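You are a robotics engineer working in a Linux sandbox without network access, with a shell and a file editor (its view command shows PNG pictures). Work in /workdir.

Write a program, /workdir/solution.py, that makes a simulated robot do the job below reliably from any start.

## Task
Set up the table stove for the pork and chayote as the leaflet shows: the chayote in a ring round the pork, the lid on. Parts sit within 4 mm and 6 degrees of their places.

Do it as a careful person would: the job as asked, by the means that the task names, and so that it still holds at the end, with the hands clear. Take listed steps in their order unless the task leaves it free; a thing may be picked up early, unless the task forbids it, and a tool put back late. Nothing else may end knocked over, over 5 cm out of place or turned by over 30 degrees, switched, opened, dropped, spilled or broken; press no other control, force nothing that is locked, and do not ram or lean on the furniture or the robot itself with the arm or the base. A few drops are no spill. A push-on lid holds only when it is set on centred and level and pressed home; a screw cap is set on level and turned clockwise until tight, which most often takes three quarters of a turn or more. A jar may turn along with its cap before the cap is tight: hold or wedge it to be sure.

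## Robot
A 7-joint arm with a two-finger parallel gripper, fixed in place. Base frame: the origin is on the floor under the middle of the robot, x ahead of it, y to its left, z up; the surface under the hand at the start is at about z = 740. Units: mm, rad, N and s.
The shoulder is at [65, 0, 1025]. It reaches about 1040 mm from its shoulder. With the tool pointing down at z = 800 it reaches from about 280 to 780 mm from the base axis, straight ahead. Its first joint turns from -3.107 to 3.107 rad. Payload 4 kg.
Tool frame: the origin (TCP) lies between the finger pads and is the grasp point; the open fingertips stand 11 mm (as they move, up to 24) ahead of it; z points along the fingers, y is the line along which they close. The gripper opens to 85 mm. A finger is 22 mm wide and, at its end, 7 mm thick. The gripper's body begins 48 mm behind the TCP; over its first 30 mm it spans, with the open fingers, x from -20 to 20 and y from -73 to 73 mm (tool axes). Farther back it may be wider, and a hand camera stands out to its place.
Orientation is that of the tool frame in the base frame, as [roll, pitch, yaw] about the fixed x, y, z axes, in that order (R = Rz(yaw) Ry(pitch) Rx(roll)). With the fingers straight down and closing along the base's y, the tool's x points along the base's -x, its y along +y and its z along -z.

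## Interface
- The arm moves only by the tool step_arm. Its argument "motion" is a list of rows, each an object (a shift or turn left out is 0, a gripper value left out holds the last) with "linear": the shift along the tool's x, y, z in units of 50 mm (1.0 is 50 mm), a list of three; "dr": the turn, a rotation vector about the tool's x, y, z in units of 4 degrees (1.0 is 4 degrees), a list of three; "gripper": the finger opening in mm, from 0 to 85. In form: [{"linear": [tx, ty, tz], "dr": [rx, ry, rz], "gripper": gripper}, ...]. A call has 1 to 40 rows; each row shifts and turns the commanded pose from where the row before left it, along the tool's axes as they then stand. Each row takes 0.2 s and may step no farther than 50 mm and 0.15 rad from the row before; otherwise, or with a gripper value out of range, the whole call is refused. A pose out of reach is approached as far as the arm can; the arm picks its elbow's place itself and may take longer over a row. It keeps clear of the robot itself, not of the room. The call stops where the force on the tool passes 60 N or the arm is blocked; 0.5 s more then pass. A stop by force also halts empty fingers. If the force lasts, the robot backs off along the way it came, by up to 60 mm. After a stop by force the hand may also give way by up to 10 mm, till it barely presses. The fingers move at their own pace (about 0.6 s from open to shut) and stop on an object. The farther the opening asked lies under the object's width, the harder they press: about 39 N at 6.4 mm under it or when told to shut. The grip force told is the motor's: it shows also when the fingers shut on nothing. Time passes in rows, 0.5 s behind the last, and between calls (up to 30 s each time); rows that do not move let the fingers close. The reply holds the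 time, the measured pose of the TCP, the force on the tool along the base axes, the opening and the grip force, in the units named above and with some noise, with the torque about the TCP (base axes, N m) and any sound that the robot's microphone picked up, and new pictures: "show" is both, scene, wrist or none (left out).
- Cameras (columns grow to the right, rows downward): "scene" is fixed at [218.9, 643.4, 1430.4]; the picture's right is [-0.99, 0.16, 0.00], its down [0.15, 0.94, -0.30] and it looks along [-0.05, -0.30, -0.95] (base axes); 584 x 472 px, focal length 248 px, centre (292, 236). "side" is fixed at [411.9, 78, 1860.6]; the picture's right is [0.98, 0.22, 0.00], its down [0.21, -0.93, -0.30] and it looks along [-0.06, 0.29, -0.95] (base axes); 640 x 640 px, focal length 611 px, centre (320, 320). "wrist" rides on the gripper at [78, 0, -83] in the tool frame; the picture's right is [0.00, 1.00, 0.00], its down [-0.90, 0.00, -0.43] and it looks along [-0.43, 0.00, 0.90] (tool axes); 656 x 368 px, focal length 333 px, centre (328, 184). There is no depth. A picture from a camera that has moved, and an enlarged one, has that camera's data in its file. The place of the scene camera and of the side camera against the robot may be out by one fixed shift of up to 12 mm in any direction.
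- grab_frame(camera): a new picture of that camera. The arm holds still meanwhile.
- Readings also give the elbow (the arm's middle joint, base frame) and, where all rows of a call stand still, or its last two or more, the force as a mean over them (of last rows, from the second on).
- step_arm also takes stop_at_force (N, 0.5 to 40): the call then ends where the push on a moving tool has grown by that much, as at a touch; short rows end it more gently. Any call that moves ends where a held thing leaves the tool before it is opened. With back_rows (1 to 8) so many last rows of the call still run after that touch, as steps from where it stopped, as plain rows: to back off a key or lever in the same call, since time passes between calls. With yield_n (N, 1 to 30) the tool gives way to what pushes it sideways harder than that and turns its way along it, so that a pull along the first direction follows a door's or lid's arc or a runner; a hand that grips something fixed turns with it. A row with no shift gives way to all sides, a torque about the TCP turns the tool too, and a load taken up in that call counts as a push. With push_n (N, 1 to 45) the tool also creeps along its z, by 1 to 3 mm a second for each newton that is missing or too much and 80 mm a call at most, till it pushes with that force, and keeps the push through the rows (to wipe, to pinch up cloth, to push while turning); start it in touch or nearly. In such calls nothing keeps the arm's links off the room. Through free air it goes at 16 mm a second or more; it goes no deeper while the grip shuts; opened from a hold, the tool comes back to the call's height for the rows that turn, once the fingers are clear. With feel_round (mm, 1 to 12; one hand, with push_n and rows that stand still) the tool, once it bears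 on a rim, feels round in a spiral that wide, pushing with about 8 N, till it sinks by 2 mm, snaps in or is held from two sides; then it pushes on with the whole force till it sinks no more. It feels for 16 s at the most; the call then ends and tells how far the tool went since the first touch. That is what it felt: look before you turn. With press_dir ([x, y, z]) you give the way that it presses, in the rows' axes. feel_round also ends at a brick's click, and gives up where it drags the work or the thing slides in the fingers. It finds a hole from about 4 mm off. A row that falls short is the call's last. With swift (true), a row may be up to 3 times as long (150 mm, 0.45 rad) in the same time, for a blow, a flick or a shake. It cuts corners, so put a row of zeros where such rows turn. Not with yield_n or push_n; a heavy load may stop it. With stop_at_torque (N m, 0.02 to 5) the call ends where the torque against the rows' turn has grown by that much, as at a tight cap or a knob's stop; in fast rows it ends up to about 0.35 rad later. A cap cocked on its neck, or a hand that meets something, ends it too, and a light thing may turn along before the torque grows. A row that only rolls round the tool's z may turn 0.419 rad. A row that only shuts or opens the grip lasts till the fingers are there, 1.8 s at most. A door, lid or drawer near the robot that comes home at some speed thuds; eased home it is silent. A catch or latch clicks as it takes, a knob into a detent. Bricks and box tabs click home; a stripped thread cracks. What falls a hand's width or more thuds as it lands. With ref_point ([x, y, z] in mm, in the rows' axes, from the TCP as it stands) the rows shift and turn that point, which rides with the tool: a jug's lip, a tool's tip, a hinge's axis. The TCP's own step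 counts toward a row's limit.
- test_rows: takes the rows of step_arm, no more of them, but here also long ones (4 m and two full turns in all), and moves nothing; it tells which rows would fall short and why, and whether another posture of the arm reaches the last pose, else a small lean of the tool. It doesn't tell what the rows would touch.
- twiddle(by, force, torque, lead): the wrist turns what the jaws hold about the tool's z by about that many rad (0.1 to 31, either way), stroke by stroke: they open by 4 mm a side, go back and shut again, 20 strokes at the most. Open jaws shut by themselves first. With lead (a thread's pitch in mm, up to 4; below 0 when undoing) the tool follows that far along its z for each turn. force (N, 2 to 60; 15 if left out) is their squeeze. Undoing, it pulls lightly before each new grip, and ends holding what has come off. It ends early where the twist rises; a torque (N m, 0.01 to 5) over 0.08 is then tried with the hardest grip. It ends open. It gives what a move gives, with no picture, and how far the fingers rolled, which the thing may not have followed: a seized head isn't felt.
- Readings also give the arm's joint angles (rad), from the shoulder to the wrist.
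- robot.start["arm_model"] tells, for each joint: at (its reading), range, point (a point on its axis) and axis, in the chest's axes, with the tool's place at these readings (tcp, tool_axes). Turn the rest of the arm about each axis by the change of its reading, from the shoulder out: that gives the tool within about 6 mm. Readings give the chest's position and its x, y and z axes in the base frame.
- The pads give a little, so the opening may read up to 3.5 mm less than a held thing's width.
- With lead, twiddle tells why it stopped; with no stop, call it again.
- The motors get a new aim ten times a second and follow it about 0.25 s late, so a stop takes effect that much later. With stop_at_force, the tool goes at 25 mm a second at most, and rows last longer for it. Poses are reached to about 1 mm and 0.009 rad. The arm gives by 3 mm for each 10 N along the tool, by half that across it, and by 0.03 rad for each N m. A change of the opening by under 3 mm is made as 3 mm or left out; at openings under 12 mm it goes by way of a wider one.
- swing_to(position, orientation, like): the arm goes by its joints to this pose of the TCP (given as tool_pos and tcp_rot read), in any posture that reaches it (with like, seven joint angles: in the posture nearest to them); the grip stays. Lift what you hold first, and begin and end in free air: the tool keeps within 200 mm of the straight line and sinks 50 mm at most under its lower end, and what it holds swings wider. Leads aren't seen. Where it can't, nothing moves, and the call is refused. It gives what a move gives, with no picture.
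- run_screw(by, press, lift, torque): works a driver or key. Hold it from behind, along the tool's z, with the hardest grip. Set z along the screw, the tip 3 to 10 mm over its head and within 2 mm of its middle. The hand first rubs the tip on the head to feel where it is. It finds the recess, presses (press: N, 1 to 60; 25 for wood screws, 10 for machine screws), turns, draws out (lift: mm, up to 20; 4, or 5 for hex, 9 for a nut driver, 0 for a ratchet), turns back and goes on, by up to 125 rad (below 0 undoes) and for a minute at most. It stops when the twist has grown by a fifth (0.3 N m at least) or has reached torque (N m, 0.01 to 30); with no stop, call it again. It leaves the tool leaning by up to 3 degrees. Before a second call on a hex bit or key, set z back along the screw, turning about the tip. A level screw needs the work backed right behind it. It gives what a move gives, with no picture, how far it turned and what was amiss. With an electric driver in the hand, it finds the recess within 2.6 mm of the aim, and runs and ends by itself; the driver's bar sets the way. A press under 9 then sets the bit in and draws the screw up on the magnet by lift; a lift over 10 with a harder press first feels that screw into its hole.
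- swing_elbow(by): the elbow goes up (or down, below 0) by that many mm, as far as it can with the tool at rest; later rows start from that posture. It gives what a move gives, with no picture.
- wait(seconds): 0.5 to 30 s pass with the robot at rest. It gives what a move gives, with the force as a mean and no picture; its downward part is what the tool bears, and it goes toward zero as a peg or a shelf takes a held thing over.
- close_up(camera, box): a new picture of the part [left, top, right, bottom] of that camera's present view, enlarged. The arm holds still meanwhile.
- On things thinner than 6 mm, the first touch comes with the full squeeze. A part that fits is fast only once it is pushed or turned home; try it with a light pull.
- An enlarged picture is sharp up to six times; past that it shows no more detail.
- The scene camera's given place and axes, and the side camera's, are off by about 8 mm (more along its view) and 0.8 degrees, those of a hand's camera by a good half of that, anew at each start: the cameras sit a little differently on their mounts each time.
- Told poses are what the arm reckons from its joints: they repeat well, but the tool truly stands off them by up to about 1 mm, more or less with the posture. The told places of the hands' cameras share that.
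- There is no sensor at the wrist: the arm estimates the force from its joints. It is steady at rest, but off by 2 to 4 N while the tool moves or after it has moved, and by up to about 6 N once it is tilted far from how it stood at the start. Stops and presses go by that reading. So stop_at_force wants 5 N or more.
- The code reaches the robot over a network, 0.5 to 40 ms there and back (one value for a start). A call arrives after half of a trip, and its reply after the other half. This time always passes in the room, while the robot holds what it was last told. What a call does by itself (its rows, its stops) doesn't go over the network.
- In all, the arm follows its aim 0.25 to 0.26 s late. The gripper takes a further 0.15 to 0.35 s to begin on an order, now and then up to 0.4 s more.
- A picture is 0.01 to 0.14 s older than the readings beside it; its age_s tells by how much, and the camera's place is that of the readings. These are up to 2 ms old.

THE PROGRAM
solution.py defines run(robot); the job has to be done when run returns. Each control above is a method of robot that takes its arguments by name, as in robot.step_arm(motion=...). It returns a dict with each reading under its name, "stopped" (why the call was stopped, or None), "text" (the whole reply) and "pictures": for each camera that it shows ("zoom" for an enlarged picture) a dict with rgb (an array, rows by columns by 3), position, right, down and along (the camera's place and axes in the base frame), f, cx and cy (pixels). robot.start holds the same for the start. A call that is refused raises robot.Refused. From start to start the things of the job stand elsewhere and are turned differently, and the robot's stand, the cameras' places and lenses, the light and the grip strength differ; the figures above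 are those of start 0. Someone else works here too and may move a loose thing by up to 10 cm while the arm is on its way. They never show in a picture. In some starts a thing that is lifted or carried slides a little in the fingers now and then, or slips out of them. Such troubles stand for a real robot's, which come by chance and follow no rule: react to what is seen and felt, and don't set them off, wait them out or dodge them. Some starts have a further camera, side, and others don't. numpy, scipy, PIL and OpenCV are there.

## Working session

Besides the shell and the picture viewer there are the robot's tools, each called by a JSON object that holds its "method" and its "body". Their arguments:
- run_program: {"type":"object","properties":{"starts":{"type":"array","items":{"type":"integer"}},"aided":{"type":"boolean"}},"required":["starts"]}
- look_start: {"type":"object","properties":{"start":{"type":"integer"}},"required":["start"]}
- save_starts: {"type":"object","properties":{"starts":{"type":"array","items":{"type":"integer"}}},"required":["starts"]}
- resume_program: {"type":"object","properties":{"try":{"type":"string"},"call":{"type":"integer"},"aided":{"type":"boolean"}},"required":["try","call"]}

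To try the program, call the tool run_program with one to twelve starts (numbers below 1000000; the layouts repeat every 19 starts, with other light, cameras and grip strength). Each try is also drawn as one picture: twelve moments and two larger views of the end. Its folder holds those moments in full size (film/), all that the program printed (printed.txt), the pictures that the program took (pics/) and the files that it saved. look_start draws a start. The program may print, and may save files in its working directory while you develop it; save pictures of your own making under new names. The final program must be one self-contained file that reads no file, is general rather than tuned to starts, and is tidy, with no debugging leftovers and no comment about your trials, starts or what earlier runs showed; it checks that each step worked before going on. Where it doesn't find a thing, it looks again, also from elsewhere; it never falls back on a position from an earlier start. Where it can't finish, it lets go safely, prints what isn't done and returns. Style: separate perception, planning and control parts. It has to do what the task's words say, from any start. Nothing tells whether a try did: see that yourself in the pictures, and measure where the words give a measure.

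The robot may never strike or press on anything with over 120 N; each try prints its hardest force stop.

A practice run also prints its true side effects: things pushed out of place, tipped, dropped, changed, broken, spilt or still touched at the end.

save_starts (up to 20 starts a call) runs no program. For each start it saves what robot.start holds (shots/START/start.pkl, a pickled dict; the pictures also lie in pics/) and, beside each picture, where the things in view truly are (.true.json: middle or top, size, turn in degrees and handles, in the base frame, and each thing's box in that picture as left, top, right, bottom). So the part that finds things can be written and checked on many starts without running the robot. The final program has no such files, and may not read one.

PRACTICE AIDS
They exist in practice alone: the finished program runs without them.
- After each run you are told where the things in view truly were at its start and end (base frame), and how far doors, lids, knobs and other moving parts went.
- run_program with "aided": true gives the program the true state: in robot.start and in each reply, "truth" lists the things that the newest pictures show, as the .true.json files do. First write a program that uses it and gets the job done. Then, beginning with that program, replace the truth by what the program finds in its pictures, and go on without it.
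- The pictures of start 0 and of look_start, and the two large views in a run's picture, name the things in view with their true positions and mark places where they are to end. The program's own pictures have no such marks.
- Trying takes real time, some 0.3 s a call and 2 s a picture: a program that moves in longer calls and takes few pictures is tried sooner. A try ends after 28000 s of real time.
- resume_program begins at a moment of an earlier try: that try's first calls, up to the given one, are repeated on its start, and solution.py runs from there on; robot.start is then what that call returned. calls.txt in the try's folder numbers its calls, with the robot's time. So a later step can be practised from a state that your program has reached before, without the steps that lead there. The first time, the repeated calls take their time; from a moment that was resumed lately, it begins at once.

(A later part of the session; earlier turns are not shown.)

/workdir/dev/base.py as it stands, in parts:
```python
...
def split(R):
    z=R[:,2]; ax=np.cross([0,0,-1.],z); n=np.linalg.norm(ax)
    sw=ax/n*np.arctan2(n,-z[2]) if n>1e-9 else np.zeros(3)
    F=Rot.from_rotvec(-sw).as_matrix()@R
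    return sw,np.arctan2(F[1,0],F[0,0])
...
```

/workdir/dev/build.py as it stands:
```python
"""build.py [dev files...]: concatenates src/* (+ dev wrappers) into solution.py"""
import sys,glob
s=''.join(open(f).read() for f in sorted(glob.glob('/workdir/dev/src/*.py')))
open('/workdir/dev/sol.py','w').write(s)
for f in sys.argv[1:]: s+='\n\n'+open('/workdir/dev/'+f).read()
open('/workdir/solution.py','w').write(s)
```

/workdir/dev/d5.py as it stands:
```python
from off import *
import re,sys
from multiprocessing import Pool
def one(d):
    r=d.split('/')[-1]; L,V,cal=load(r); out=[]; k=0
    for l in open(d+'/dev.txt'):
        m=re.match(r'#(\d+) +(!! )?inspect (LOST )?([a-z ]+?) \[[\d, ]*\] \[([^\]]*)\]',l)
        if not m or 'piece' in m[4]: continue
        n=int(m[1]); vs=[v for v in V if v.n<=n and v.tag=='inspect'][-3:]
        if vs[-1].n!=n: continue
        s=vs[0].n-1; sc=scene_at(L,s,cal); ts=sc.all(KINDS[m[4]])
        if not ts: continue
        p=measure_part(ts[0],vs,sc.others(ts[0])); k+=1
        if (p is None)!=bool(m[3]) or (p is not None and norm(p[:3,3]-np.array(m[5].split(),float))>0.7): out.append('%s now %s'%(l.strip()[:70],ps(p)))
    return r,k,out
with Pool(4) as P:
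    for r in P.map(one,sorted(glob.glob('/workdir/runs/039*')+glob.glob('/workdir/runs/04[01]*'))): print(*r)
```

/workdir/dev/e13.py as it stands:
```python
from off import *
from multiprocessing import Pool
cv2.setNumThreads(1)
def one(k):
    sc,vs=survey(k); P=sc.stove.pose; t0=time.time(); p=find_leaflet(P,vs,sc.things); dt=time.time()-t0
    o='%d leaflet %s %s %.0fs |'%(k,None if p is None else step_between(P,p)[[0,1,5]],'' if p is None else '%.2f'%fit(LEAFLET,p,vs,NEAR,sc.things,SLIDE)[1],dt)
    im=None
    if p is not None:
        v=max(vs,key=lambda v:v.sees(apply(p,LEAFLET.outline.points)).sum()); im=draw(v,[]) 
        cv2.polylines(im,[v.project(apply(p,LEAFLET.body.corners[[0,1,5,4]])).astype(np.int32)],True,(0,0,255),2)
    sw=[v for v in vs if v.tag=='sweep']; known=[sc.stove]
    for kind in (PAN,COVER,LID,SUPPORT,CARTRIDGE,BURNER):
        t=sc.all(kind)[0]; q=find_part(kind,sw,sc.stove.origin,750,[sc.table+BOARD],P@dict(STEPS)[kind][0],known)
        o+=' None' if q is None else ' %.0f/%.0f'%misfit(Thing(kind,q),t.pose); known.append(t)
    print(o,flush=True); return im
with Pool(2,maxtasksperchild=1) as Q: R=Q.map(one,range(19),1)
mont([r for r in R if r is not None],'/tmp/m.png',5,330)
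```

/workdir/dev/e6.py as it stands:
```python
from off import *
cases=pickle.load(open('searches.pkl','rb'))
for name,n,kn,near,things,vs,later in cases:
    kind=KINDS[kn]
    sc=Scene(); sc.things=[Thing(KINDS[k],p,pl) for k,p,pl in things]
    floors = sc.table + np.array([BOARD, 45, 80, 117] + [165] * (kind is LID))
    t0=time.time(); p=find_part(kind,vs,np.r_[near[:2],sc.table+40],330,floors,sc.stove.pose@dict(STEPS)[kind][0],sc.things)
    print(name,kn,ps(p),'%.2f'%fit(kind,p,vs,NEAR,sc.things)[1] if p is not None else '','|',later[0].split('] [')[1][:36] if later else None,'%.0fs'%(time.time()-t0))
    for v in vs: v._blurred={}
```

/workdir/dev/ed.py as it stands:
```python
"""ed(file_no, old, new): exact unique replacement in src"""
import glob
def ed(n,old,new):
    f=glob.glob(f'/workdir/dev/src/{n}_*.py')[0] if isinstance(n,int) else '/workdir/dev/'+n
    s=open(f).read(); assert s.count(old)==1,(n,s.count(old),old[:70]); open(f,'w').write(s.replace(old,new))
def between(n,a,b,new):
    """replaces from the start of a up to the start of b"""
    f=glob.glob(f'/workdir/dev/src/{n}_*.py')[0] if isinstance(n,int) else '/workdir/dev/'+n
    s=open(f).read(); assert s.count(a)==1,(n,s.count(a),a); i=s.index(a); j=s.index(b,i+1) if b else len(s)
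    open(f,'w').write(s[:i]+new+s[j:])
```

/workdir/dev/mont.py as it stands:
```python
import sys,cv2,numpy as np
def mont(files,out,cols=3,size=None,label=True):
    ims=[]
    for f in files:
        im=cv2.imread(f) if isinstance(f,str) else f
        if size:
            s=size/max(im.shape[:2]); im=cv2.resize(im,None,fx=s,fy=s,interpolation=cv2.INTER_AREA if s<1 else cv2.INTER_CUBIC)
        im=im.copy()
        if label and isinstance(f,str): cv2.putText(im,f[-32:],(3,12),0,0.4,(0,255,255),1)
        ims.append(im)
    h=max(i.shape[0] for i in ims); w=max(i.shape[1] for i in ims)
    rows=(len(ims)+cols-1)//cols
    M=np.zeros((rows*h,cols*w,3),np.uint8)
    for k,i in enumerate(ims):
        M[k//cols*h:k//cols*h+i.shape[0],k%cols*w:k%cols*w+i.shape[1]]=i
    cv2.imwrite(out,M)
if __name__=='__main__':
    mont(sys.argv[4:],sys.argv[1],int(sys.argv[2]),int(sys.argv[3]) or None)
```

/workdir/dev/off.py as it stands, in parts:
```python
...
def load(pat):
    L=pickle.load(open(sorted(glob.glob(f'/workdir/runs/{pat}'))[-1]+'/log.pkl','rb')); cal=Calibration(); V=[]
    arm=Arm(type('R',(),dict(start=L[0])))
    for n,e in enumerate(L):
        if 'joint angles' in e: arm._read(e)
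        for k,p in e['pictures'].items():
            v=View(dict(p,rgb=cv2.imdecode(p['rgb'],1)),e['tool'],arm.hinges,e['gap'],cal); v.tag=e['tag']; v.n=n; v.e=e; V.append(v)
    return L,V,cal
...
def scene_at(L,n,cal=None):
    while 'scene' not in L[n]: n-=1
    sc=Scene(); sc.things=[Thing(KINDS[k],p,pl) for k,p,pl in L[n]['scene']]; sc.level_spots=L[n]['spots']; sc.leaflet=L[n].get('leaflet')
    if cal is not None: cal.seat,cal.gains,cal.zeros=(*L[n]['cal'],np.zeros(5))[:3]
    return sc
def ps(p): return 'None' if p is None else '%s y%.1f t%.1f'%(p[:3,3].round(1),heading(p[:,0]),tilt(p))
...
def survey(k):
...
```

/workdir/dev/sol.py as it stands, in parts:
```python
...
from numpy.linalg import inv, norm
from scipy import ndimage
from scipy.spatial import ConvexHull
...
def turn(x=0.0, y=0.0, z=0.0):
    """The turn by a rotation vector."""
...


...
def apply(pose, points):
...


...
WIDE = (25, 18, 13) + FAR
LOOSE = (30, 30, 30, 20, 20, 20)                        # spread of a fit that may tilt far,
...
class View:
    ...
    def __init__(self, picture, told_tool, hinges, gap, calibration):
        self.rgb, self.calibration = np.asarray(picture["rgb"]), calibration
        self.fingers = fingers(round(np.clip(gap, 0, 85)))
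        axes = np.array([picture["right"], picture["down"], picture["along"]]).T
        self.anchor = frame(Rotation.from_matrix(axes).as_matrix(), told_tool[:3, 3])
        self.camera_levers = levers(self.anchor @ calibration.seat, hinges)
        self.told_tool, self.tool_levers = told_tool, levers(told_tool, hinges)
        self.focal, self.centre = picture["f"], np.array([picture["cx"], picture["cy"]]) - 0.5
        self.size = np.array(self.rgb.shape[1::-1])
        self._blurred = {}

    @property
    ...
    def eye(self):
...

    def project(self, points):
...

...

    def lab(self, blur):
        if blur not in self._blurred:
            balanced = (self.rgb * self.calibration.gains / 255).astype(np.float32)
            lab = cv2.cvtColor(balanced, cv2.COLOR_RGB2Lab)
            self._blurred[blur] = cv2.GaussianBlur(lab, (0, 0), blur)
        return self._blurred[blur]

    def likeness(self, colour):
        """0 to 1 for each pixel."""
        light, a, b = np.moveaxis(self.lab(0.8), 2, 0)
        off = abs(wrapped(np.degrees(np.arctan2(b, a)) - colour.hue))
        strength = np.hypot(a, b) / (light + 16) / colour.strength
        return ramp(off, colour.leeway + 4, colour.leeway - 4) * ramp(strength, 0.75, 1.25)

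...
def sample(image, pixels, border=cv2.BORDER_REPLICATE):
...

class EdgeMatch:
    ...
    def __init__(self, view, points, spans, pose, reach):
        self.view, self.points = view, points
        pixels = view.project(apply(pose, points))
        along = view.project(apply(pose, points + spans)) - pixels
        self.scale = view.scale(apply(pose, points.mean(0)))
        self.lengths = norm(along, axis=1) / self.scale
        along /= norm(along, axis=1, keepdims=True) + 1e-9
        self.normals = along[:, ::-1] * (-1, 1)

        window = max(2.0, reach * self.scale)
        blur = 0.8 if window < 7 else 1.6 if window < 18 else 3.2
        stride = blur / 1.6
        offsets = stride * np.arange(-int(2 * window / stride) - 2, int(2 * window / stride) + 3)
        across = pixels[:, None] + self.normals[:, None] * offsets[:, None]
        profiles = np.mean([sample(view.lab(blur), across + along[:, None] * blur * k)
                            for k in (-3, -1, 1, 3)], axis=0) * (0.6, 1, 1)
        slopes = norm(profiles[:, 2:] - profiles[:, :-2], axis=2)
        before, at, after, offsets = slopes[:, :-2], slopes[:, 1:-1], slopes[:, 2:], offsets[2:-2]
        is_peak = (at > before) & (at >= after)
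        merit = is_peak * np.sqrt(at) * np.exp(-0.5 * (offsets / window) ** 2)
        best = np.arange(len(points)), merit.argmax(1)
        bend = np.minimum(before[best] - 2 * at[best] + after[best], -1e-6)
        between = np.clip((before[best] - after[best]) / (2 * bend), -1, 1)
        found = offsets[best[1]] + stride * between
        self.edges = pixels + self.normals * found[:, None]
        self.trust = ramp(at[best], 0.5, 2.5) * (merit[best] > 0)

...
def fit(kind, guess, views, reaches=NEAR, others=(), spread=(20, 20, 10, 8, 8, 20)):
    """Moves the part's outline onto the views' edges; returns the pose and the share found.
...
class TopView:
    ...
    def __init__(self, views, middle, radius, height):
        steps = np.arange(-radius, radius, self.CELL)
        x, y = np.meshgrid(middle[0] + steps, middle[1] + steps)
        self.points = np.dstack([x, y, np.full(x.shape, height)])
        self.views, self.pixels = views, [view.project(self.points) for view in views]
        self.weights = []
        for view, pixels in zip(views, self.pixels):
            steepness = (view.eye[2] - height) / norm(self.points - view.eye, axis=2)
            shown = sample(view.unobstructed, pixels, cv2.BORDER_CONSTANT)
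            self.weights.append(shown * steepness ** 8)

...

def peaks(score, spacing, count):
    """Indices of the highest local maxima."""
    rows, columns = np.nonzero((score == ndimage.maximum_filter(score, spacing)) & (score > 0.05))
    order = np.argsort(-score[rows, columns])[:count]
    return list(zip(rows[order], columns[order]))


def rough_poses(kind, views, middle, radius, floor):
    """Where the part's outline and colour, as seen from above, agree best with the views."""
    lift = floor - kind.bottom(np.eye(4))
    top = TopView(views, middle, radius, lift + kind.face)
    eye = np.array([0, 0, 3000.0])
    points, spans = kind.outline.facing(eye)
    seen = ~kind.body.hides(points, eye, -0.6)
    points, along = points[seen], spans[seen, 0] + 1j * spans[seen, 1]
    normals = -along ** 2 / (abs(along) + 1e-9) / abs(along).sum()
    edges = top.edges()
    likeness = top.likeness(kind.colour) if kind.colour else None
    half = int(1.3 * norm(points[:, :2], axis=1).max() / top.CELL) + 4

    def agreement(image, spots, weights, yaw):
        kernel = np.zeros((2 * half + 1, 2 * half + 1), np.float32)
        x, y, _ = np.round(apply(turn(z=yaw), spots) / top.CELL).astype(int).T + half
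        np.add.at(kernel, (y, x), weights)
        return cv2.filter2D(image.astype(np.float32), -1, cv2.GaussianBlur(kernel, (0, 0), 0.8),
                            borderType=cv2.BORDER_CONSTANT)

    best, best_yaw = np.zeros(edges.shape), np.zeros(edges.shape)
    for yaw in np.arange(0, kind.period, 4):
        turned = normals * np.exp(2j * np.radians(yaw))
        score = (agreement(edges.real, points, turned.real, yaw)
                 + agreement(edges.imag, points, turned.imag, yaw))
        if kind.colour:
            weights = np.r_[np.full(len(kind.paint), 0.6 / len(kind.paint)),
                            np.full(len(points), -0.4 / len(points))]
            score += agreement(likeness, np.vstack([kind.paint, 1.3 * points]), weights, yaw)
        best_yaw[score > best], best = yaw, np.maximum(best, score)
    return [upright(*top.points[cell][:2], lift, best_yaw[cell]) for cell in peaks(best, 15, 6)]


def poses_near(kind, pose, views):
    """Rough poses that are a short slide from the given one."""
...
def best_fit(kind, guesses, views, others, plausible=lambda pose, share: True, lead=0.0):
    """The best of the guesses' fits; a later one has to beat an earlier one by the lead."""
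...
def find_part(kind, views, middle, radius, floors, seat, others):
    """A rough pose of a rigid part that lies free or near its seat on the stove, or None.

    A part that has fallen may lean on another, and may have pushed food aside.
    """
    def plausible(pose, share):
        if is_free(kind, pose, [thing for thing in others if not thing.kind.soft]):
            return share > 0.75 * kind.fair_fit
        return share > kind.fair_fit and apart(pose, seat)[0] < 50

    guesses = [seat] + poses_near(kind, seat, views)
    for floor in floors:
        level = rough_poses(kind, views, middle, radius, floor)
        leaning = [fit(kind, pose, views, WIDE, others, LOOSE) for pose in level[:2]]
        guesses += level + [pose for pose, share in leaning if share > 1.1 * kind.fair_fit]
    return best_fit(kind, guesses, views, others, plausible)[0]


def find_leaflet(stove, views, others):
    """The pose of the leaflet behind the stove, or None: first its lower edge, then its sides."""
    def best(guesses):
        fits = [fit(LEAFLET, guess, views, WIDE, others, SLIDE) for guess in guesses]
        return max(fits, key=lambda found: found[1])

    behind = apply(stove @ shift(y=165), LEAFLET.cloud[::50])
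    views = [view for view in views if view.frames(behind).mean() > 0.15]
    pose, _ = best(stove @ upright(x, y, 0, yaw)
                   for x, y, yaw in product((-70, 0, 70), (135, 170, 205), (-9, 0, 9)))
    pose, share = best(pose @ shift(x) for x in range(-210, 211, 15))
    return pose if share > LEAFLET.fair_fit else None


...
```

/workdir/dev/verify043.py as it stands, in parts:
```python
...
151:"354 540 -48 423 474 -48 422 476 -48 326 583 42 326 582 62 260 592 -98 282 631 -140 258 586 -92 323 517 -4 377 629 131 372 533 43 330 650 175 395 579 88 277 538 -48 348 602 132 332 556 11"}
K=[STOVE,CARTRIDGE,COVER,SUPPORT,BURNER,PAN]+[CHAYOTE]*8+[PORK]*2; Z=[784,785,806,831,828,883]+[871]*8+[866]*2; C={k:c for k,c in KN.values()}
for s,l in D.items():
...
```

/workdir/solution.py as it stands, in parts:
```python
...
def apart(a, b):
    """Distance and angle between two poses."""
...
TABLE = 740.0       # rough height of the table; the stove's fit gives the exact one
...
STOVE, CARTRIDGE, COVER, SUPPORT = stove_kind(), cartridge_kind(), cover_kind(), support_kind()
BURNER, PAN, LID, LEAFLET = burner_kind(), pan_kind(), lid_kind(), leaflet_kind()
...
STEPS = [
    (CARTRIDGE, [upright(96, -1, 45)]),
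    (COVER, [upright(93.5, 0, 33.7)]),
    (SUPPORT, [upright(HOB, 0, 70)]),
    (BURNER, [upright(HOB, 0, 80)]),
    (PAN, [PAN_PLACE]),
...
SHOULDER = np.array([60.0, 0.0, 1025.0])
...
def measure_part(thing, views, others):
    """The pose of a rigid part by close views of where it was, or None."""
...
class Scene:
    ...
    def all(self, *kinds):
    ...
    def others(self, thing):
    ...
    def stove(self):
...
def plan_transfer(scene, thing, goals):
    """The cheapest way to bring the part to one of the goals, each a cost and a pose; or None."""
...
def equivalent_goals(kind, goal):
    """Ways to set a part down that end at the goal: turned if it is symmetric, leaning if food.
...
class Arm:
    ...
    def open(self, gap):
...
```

{"method": "run_program", "body": {"starts": [152,153,154,155,156,157,158,159,160,161,162,163], "aided": false}}

```text
start 152: the simulator could not run this start; take another

start 153: the simulator could not run this start; take another

start 154: the simulator could not run this start; take another

start 155: the simulator could not run this start; take another

start 156: the simulator could not run this start; take another

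start 157: the simulator could not run this start; take another

start 158: the simulator could not run this start; take another

start 159: the program ran to its end; ended at 1518 s after 656 calls; force stops 0; side effects: none; picture: runs/045_start159/film.png
truly, at the start (base frame, mm): table stove middle [457.0, 526.0, 784.0], turned -50.0 degrees; gas cartridge middle [136.0, 578.0, 783.0], turned -44.0 degrees; cartridge cover middle [673.0, 4.0, 780.0], turned -143.0 degrees; stove pan support middle [504.0, 163.0, 771.0], turned -53.0 degrees; brass burner head middle [820.0, 163.0, 758.0], turned 158.0 degrees; small deep pan middle [111.0, 767.0, 781.0], turned -44.0 degrees; raw chayote piece middle [247.0, 498.0, 764.0], turned 45.0 degrees; raw chayote piece middle [201.0, 452.0, 764.0], turned 53.0 degrees; raw chayote piece middle [281.0, 463.0, 764.0], turned 37.0 degrees; raw chayote piece middle [236.0, 418.0, 764.0], turned 45.0 degrees; raw chayote piece middle [315.0, 429.0, 764.0], turned 53.0 degrees; raw chayote piece middle [270.0, 383.0, 764.0], turned 37.0 degrees; raw chayote piece middle [350.0, 394.0, 764.0], turned 45.0 degrees; raw chayote piece middle [355.0, 255.0, 764.0], turned 0.0 degrees; pork collar piece middle [385.0, 359.0, 759.0], turned 37.0 degrees; pork collar piece middle [297.0, 298.0, 754.0], turned 134.0 degrees
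truly, at the end (base frame, mm): table stove middle [457.0, 526.0, 784.0], turned -50.0 degrees; gas cartridge middle [524.0, 458.0, 785.0], turned -50.0 degrees; cartridge cover middle [524.0, 460.0, 806.0], turned -50.0 degrees; stove pan support middle [432.0, 569.0, 831.0], turned 40.0 degrees; brass burner head middle [431.0, 569.0, 828.0], turned -177.0 degrees; small deep pan middle [365.0, 581.0, 883.0], turned -100.0 degrees; raw chayote piece middle [363.0, 576.0, 871.0], turned -95.0 degrees; raw chayote piece middle [437.0, 637.0, 871.0], turned 174.0 degrees; raw chayote piece middle [475.0, 518.0, 871.0], turned 39.0 degrees; raw chayote piece middle [497.0, 564.0, 871.0], turned 82.0 degrees; raw chayote piece middle [379.0, 526.0, 871.0], turned -50.0 degrees; raw chayote piece middle [388.0, 621.0, 871.0], turned -141.0 degrees; raw chayote piece middle [425.0, 502.0, 871.0], turned -4.0 degrees; raw chayote piece middle [482.0, 614.0, 871.0], turned 128.0 degrees; pork collar piece middle [452.0, 588.0, 866.0], turned 129.0 degrees; pork collar piece middle [436.0, 545.0, 866.0], turned 10.0 degrees
The stove is set up; each part was measured in its place.

start 160: the simulator could not run this start; take another

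start 161: the program ran to its end; ended at 1375 s after 620 calls; force stops 0; side effects: none; picture: runs/045_start161/film.png
truly, at the start (base frame, mm): table stove middle [352.0, 582.0, 784.0], turned -43.0 degrees; gas cartridge middle [30.0, 614.0, 783.0], turned -44.0 degrees; cartridge cover middle [548.0, 101.0, 782.0], turned -46.0 degrees; stove pan support middle [399.0, 201.0, 771.0], turned -124.0 degrees; brass burner head middle [731.0, 278.0, 758.0], turned -14.0 degrees; small deep pan middle [6.0, 803.0, 781.0], turned -44.0 degrees; raw chayote piece middle [140.0, 533.0, 764.0], turned 45.0 degrees; raw chayote piece middle [107.0, 448.0, 764.0], turned -94.0 degrees; raw chayote piece middle [175.0, 499.0, 764.0], turned 37.0 degrees; raw chayote piece middle [278.0, 302.0, 764.0], turned -111.0 degrees; raw chayote piece middle [209.0, 464.0, 764.0], turned 53.0 degrees; raw chayote piece middle [164.0, 419.0, 764.0], turned 37.0 degrees; raw chayote piece middle [244.0, 429.0, 764.0], turned 45.0 degrees; raw chayote piece middle [199.0, 384.0, 764.0], turned 53.0 degrees; pork collar piece middle [278.0, 394.0, 759.0], turned 37.0 degrees; pork collar piece middle [222.0, 333.0, 759.0], turned -117.0 degrees
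truly, at the end (base frame, mm): table stove middle [352.0, 582.0, 784.0], turned -43.0 degrees; gas cartridge middle [426.0, 521.0, 785.0], turned -43.0 degrees; cartridge cover middle [425.0, 523.0, 806.0], turned -43.0 degrees; stove pan support middle [320.0, 622.0, 831.0], turned -43.0 degrees; brass burner head middle [321.0, 622.0, 828.0], turned 12.0 degrees; small deep pan middle [253.0, 626.0, 883.0], turned -94.0 degrees; raw chayote piece middle [253.0, 620.0, 871.0], turned -89.0 degrees; raw chayote piece middle [317.0, 689.0, 871.0], turned 179.0 degrees; raw chayote piece middle [370.0, 576.0, 871.0], turned 46.0 degrees; raw chayote piece middle [271.0, 667.0, 871.0], turned -136.0 degrees; raw chayote piece middle [274.0, 572.0, 871.0], turned -44.0 degrees; raw chayote piece middle [366.0, 671.0, 871.0], turned 134.0 degrees; raw chayote piece middle [322.0, 554.0, 871.0], turned 2.0 degrees; raw chayote piece middle [386.0, 624.0, 871.0], turned 90.0 degrees; pork collar piece middle [294.0, 628.0, 866.0], turned -104.0 degrees; pork collar piece middle [339.0, 642.0, 866.0], turned 137.0 degrees
The stove is set up; each part was measured in its place.

start 162: the simulator could not run this start; take another

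start 163: the simulator could not run this start; take another
```

```bash
cd /workdir/dev; ls -d ../runs/045* ../runs/046* 2>/dev/null; df -h /workdir /tmp | cat; du -sh ../runs; free -m; ps aux --sort=-%cpu | head -4 | cut -c1-150; cmp final_045.py ../solution.py && echo same
python - <<'EOF'
s=open('verify043.py').read(); a=s.index('D={'); b=s.index('K=[STOVE')
open('verify045.py','w').write(s[:a]+"D=dict(l.strip().split(':') for l in open('ends045.txt'))\n"+s[b:])
open('ends045.txt','w').write("""159:457 526 -50 524 458 -50 524 460 -50 432 569 40 431 569 -177 365 581 -100 363 576 -95 437 637 174 475 518 39 497 564 82 379 526 -50 388 621 -141 425 502 -4 482 614 128 452 588 129 436 545 10
161:352 582 -43 426 521 -43 425 523 -43 320 622 -43 321 622 12 253 626 -94 253 620 -89 317 689 179 370 576 46 271 667 -136 274 572 -44 366 671 134 322 554 2 386 624 90 294 628 -104 339 642 137
""")
EOF
python verify045.py
```

```text
../runs/045_start152
../runs/045_start153
../runs/045_start154
../runs/045_start155
../runs/045_start156
../runs/045_start157
../runs/045_start158
../runs/045_start159
../runs/045_start160
../runs/045_start161
../runs/045_start162
../runs/045_start163
Filesystem      Size  Used Avail Use% Mounted on
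/dev/vda        252G   14G   68G  17% /
/dev/vda        252G   14G   68G  17% /
12G	../runs
               total        used        free      shared  buff/cache   available
Mem:            3984         320        3711          13         155        3664
Swap:              0           0           0
USER       PID %CPU %MEM    VSZ   RSS TTY      STAT START   TIME COMMAND
root         1  0.6  0.3  66300 14544 ?        S<Ll 05:21   5:59 /process_api --firecracker-init --addr 0.0.0.0:2024 --max-ws-buffer-size 32768 --bloc
root     17248  0.3  0.0      0     0 ?        I    21:12   0:04 [kdamond.0]
same
159 cartr 1.8/0 cover 1.9/0 suppo 1.8/0 head 0.8/0 pan 1.3/0 chayo 1.7/3 pork 3.0/1 | food vs pan 2.3/3
161 cartr 0.3/0 cover 0.4/0 suppo 0.8/0 head 1.1/0 pan 0.1/1 chayo 1.9/3 pork 1.1/1 | food vs pan 2.5/2
```

```bash
cd /workdir/runs; for d in 045_*; do echo "$d: $(ls $d | tr '\n' ' ') pics=$(ls $d/pics/*.png 2>/dev/null | wc -l) last=$(ls -l --time-style=+%T $d/pics/*.png 2>/dev/null | tail -1 | awk '{print $6,$7}' | sed 's/045.*\///') calls=$(wc -l < $d/calls.txt 2>/dev/null) $(cat $d/printed.txt 2>/dev/null | tail -2)"; done 2>/dev/null; dmesg 2>/dev/null | grep -iE "oom|killed" | tail -12
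```

```text
045_start152: pics printed.txt solution.py  pics=21 last=00:00:00 049_wrist.png calls= 
045_start153: pics printed.txt solution.py  pics=21 last=00:00:00 048_wrist.png calls= 
045_start154: pics printed.txt solution.py  pics=21 last=00:00:00 048_wrist.png calls= 
045_start155: pics printed.txt solution.py  pics=21 last=00:00:00 045_wrist.png calls= 
045_start156: pics printed.txt solution.py  pics=21 last=00:00:00 050_wrist.png calls= 
045_start157: pics printed.txt solution.py  pics=21 last=00:00:00 049_wrist.png calls= 
045_start158: pics printed.txt solution.py  pics=21 last=00:00:00 050_wrist.png calls= 
045_start159: calls.txt film film.png pics printed.txt solution.py  pics=227 last=00:00:00 716_zoom.png calls=656 The stove is set up; each part was measured in its place.
045_start160: pics printed.txt solution.py  pics=21 last=00:00:00 049_wrist.png calls= 
045_start161: calls.txt film film.png pics printed.txt solution.py  pics=221 last=00:00:00 678_zoom.png calls=617 The stove is set up; each part was measured in its place.
045_start162: pics printed.txt solution.py  pics=21 last=00:00:00 051_wrist.png calls= 
045_start163: pics printed.txt solution.py  pics=21 last=00:00:00 050_wrist.png calls= 
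```

```bash
cd /workdir/dev
python -m cProfile -o /tmp/p.prof e17.py final_043.py 0 >/dev/null; python - <<'EOF'
import pstats,io
s=io.StringIO(); pstats.Stats('/tmp/p.prof',stream=s).strip_dirs().sort_stats('cumtime').print_stats(26); print('\n'.join(l[:120] for l in s.getvalue().splitlines()[7:]))
EOF
cat > e18.py <<'EOF'
import sys,time,resource,pickle,numpy as np
import glob
from collections import Counter
L=pickle.load(open('/workdir/runs/044_start3/log.pkl','rb'))
import cv2
print(Counter(cv2.imdecode(p['rgb'],1).shape for e in L for p in e['pictures'].values()))
n=[i for i,e in enumerate(L) if e['tag']=='transfer'][0]; print('album',sum(len(e['pictures']) for e in L[:n]))
EOF
python e18.py
```

```text
   ncalls  tottime  percall  cumtime  percall filename:lineno(function)
    402/1    0.007    0.000   37.369   37.369 {built-in method builtins.exec}
        1    0.002    0.002   37.369   37.369 e17.py:1(<module>)
        6    0.012    0.002   24.333    4.055 final_043.py:748(find_part)
       13    0.677    0.052   23.979    1.845 final_043.py:682(rough_poses)
     1812    0.078    0.000   17.365    0.010 final_043.py:695(agreement)
     1812   16.363    0.009   16.363    0.009 {filter2D}
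       49    0.028    0.001    8.595    0.175 final_043.py:594(fit)
        9    0.001    0.000    8.059    0.895 final_043.py:722(best_fit)
      349    0.109    0.000    7.981    0.023 final_043.py:569(match_edges)
     2277    1.175    0.001    3.284    0.001 final_043.py:522(__init__)
   191599    3.212    0.000    3.212    0.000 {method 'reduce' of 'numpy.ufunc' objects}
     9130    1.775    0.000    3.067    0.000 final_043.py:138(hides)
     1396    0.206    0.000    3.052    0.002 final_043.py:582(normal_equations)
        3    0.013    0.004    2.935    0.978 final_043.py:613(calibrate)
       13    0.583    0.045    2.750    0.212 final_043.py:666(edges)
     4482    0.078    0.000    2.472    0.001 final_043.py:483(sees)
       13    0.332    0.026    2.288    0.176 final_043.py:647(__init__)
    18757    0.927    0.000    2.266    0.000 final_043.py:471(project)
     9108    0.266    0.000    2.101    0.000 final_043.py:553(jacobian)
        6    0.000    0.000    2.051    0.342 final_043.py:715(poses_near)
       57    0.005    0.000    1.486    0.026 __init__.py:1(<module>)
      215    0.852    0.004    1.464    0.007 final_043.py:499(likeness)
     9635    0.015    0.000    1.388    0.000 final_043.py:515(sample)
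    31813    0.022    0.000    1.325    0.000 {method 'sum' of 'numpy.ndarray' objects}
    31813    0.011    0.000    1.303    0.000 _methods.py:49(_sum)
     9635    1.167    0.000    1.167    0.000 {remap}


Counter({(368, 656, 3): 218})
album 43
```

```bash
cd /workdir/dev; diff -r src src_045 && echo unchanged; cat > x6.py <<'EOF'
from ed import *
ed(1,'from scipy import ndimage','from scipy import fft, ndimage')
ed(3,'''        self._blurred = {}
''','')
between(3,'    def lab(self, blur):','    def likeness(self, colour):\n        """0 to 1','''    @lru_cache(maxsize=44)
    def _lab(self, blur):
        """The blurred picture in hundredths of Lab units."""
        balanced = self.rgb * np.float32(self.calibration.gains / 255)
        lab = cv2.GaussianBlur(cv2.cvtColor(balanced, cv2.COLOR_RGB2Lab), (0, 0), blur)
        return np.rint(100 * lab).astype(np.int16)

    def colours(self, pixels, blur=0.8):
        return sample(self._lab(blur), pixels) * np.float32(0.01)

''')
ed(3,'np.moveaxis(self.lab(0.8), 2, 0)','np.moveaxis(self._lab(0.8) * np.float32(0.01), 2, 0)')
ed(3,'sample(view.lab(blur), across + along[:, None] * blur * k)','view.colours(across + along[:, None] * blur * k, blur)')
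between(3,'''        self.views, self.pixels = views, [view.project''','def peaks(','''        self.views, self.pixels, self.weights = views, [], []
        for view in views:
            pixels = np.float32(view.project(self.points))
            steepness = (view.eye[2] - height) / norm(self.points - view.eye, axis=2)
            shown = sample(view.unobstructed, pixels, cv2.BORDER_CONSTANT)
            self.pixels.append(pixels)
            self.weights.append(shown * np.float32(steepness) ** 8)

    def _blend(self, lay):
        layers = zip(self.weights, map(lay, self.views, self.pixels))
        return sum(weight * layer for weight, layer in layers) / (sum(self.weights) + 1e-3)

    def likeness(self, colour):
        return self._blend(lambda view, pixels: sample(view.likeness(colour), pixels))

    def edges(self):
        """Edges as complex numbers whose angle is twice their normal's."""
        def lay(view, pixels):
            dy, dx = np.gradient(view.colours(pixels), axis=(0, 1))
            return ((dx + 1j * dy) ** 2).sum(2) / ((dx ** 2 + dy ** 2).sum(2) + 16)

        return self._blend(lay)


''')
between(3,'''    edges = top.edges()
''','''        best_yaw[score > best], best''','''    edges = top.edges()
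    maps, tints = [edges.real, edges.imag], []
    if kind.colour:
        maps.append(top.likeness(kind.colour))
        counts = len(kind.paint), len(points)
        tints = [(np.vstack([kind.paint, 1.3 * points]),
                  np.repeat(np.divide((0.6, -0.4), counts), counts))]
    width, margin = len(edges), int(1.3 * norm(points[:, :2], axis=1).max() / top.CELL) + 4
    size = (fft.next_fast_len(width + margin, real=True),) * 2
    spectra = fft.rfft2(ndimage.gaussian_filter(np.float32(maps), (0, 0.8, 0.8)), size)

    def stencil(spots, weights, yaw):
        """The spectrum that sums a map over the turned spots."""
        kernel = np.zeros(size, np.float32)
        x, y, _ = np.round(apply(turn(z=yaw), spots) / top.CELL).astype(int).T
        np.add.at(kernel, (-y, -x), weights)
        return fft.rfft2(kernel)

    best, best_yaw = np.zeros((2, width, width), np.float32)
    for yaw in np.arange(0, kind.period, 4):
        turned = normals * np.exp(2j * np.radians(yaw))
        layers = [(points, turned.real), (points, turned.imag)] + tints
        total = sum(spectrum * stencil(*layer, yaw) for spectrum, layer in zip(spectra, layers))
        score = fft.irfft2(total, size)[:width, :width]
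''')
ed(3,'''lift, best_yaw[cell]) for cell in peaks(best, 15, 6)]''','''lift, float(best_yaw[cell]))
            for cell in peaks(best, 15, 6)]''')
between(3,'''    guesses = [seat] + poses_near(kind, seat, views)
''','def find_leaflet(','''    levels = [rough_poses(kind, views, middle, radius, floor) for floor in floors]
    guesses = [seat] + poses_near(kind, seat, views) + sum(levels, [])
    pose, share = best_fit(kind, guesses, views, others, plausible)
    convincing = 1.1 * kind.fair_fit
    if share > convincing:
        return pose
    fits = [fit(kind, guess, views, WIDE, others, LOOSE) for level in levels for guess in level[:2]]
    guesses = [guess for guess, share in fits if share > convincing]
    leaning, _ = best_fit(kind, guesses, views, others, plausible)
    return pose if leaning is None else leaning


''')
EOF
python x6.py && python build.py; cp final_043.py ../solution.py; awk 'length>100' sol.py; python e17.py sol.py 0
```

```text
unchanged
import cpu 0.0 wall 0.0 peak 84 MB
load cpu 0.0 wall 0.0 peak 97 MB
rough stove cpu 3.3 wall 3.2 peak 230 MB
calibrate cpu 3.3 wall 3.3 peak 230 MB
parts cpu 13.9 wall 13.7 peak 236 MB
calibrate 2 cpu 1.3 wall 1.3 peak 236 MB
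```

```bash
cd /workdir/dev; export OMP_NUM_THREADS=1 OPENBLAS_NUM_THREADS=1; sed -i 's/\[\[0,1,5\]\],/[[0,1,5]].round(),/' e13.py; time python e13.py
```

```text
0 leaflet [-61. 162.   0.] 0.82 10s | 1/0 0/0 0/0 0/0 0/1 0/1
1 leaflet [-104.  166.  -10.] 0.78 14s | 1/0 0/0 0/0 0/0 0/0 0/1
2 leaflet [ 39. 138.  -3.] 0.67 7s | 1/0 0/0 0/0 0/0 0/0 1/3
3 leaflet [ 65. 151.  10.] 0.74 13s | 0/0 0/0 0/0 0/0 0/0 1/2
4 leaflet [  5. 186.  -6.] 0.85 12s | 1/1 0/0 0/0 0/0 0/0 0/2
5 leaflet [ 26. 134.  -1.] 0.70 13s | 0/0 0/0 0/0 0/0 0/0 0/1
6 leaflet [ 30. 149.  -9.] 0.79 11s | 0/0 0/0 0/0 0/0 0/0 0/2
7 leaflet [-57. 171.  12.] 0.72 11s | 1/0 0/0 0/0 0/0 0/0 3/11
8 leaflet [109. 151. -11.] 0.84 8s | 1/1 0/0 0/0 0/0 0/0 1/3
9 leaflet [-19. 136.  -6.] 0.69 10s | 1/1 0/0 0/0 0/0 0/0 1/10
10 leaflet [-29. 174. -11.] 0.78 12s | 0/0 0/0 0/0 0/0 0/0 1/11
11 leaflet [-85. 166.   3.] 0.76 10s | 1/0 0/0 0/0 0/1 0/1 1/9
12 leaflet [-118.  153.   -5.] 0.84 12s | 0/1 0/0 0/0 0/0 0/0 0/2
13 leaflet [ 57. 168.   9.] 0.78 11s | 1/1 0/0 0/0 0/0 0/0 2/18
14 leaflet [-75. 146.   1.] 0.76 8s | 1/1 0/0 0/0 0/0 0/0 0/3
15 leaflet [ -6. 145.  -1.] 0.77 13s | 0/0 0/0 0/0 0/1 0/0 0/2
16 leaflet [ 72. 139.   1.] 0.70 11s | 0/0 0/0 0/0 0/1 0/0 0/1
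17 leaflet [  1. 159.   8.] 0.82 14s | 0/0 0/0 0/0 0/0 0/0 0/1
18 leaflet [ 60. 177.   2.] 0.82 11s | 0/1 0/0 0/0 0/0 0/0 0/2
real	4m18.705s
user	8m10.242s
sys	0m14.829s
```

```bash
cd /workdir/dev; export OMP_NUM_THREADS=1 OPENBLAS_NUM_THREADS=1; sed -i "s/Pool(4)/Pool(1,maxtasksperchild=1)/; s#sorted(glob.glob('/workdir/runs/039\*')+glob.glob('/workdir/runs/04\[01\]\*'))#sorted(glob.glob('/workdir/runs/042*')+glob.glob('/workdir/runs/040*')+glob.glob('/workdir/runs/044_start14[39]'))#" d5.py; (python e6.py | cut -c1-112 > /tmp/e6.txt &) ; time python d5.py | cut -c1-420; cat /tmp/e6.txt
```

```text
040_start108 34 []
040_start110 33 []
040_start116 30 []
040_start121 31 []
042_start109 27 []
042_start122 25 []
042_start136 27 []
044_start143 29 []
044_start149 43 ['#405  inspect pan [62] [533.6 502.2 749.7] y-77.5 t0.9 ERR [-110.1  -6 now [534.3 502.1 750.2] y-77.7 t0.0']
044_start0 cartridge cover [703.8  54.8 740.6] y-110.5 t9.5 0.39 | 678.3 112.2 755.2] y161.3 t8.6 ERR [ 5s
044_start120 gas cartridge [345.1 483.6 850.8] y-47.9 t8.0 0.94 | 345.3 483.4 851.3] y-47.8 t8.0 ERR [ 4s
044_start120 pan support [344.  277.4 750.3] y1.9 t0.1 0.74 | 344.1 277.3 750.3] y1.9 t0.0 ERR [ 0 4s
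044_start143 cartridge cover [488.9 273.  778.1] y-38.9 t27.8 0.92 | 489.2 273.1 778.1] y-38.7 t28.0 ERR  4s
044_start143 pan support [335.8 308.3 754.4] y68.6 t13.0 0.68 | 335.6 308.5 755.1] y68.6 t12.9 ERR [ 4s
044_start143 burner head [393.1 461.7 822.4] y-0.0 t1.0 0.63 | 393.  461.7 823.7] y-0.0 t0.0 ERR [  2s
044_start145 pan support [437.2 176.3 749.2] y52.4 t0.1 0.75 | 437.1 176.1 749.7] y52.4 t0.0 ERR [  4s
044_start145 burner head [678.1 403.2 741. ] y0.7 t14.0 0.61 | 678.6 402.6 740. ] y0.0 t0.0 ERR [-0 3s
044_start149 cartridge cover [563.6 123.3 764.7] y-105.7 t23.5 0.86 | 563.7 123.3 765.3] y-105.5 t23.9 ERR 4s
044_start149 burner head [ 618.6 -172.8  751.6] y0.0 t2.3 0.63 |  618.9 -173.4  749.2] y0.0 t0.0 ERR  2s
044_start149 pan [536.  503.9 749.8] y-79.8 t0.7 0.70 | 536.3 503.9 750.5] y-79.3 t0.0 ERR [ 5s
044_start149 lid [538.9  75.5 795.5] y-1.8 t26.7 0.89 | None 7s
044_start2 gas cartridge [ 89.6 606.7 782.6] y-44.7 t0.1 0.81 |  89.7 606.5 783. ] y-44.5 t0.0 ERR [ 4s
044_start2 pan support [415.  501.9 824.1] y21.4 t1.4 0.66 | 414.9 501.7 824. ] y21.4 t1.3 ERR [  4s
044_start2 burner head [768.9 407.2 748.9] y-2.0 t21.8 0.70 | 768.9 407.5 749.5] y-1.4 t20.5 ERR [ 2s
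044_start3 cartridge cover [ 534.6 -136.1  765.9] y-121.4 t12.6 0.91 |  534.3 -136.3  766.2] y-121.5 t13.0  4s
044_start3 pan support [520.   64.  830.4] y63.1 t7.0 0.77 | 520.   64.2 830.6] y63.1 t7.0 ERR [  4s
044_start3 lid [ 557.  -105.7  790. ] y-0.0 t23.3 0.91 |  557.  -105.9  790.4] y-0.1 t23.4  6s
044_start5 cartridge cover [517.6 165.9 758.1] y-51.6 t9.0 0.89 | 517.4 166.2 758.3] y-51.6 t9.6 ERR [ 4s
044_start5 pan support [356.3 230.3 749.9] y0.1 t0.0 0.76 | 356.2 230.4 750.3] y0.1 t0.0 ERR [0. 4s
044_start5 burner head [383.4 351.4 748.6] y0.0 t1.1 0.60 | 383.3 351.1 750. ] y-0.0 t0.0 ERR [  3s
044_start5 lid [426.4 401.2 794.3] y2.2 t26.1 0.87 | 426.3 401.3 794.8] y2.0 t26.3  6s
real	5m40.206s
user	5m35.181s
sys	0m4.632s
```

```bash
cd /workdir/dev; cat > e19.py <<'EOF'
from off import *
L,V,cal=load('044_start143'); sc=scene_at(L,281,cal); t=sc.all(COVER)[0]
for n in (287,301,307): print(ps(measure_part(t,[v for v in V if v.n<=n][-3:],sc.others(t))))
b=sc.all(BURNER)[0]; p=plan_transfer(sc,b,equivalent_goals(BURNER,sc.stove.pose@dict(STEPS)[BURNER][0])); print(p and p.cost)
del L,V
for k in range(19):
    sc,vs=survey(k); sw=[v for v in vs if v.tag=='sweep']
    p,s=best_fit(STOVE, rough_poses(STOVE, sw, SHOULDER, 900, TABLE), sw, []); print('%.0f/%.0f'%apart(p,sc.stove.pose),end=' ')
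EOF
python e19.py; python build.py; cp ../solution.py final_046.py; rm -rf src_046; cp -r src src_046; awk 'length>100' ../solution.py; grep -cE "pickle|truth|say\(" ../solution.py
```

```text
[419.4 455.3 774. ] y-37.4 t0.0
[419.4 455.4 774.2] y-37.1 t0.5
[419.5 455.7 774. ] y-37.4 t0.0
2.140172976235756
0/0 0/0 0/0 0/0 0/0 0/0 0/0 0/0 0/0 0/0 0/0 0/0 0/0 0/0 0/0 0/0 0/0 0/0 0/0 0
```

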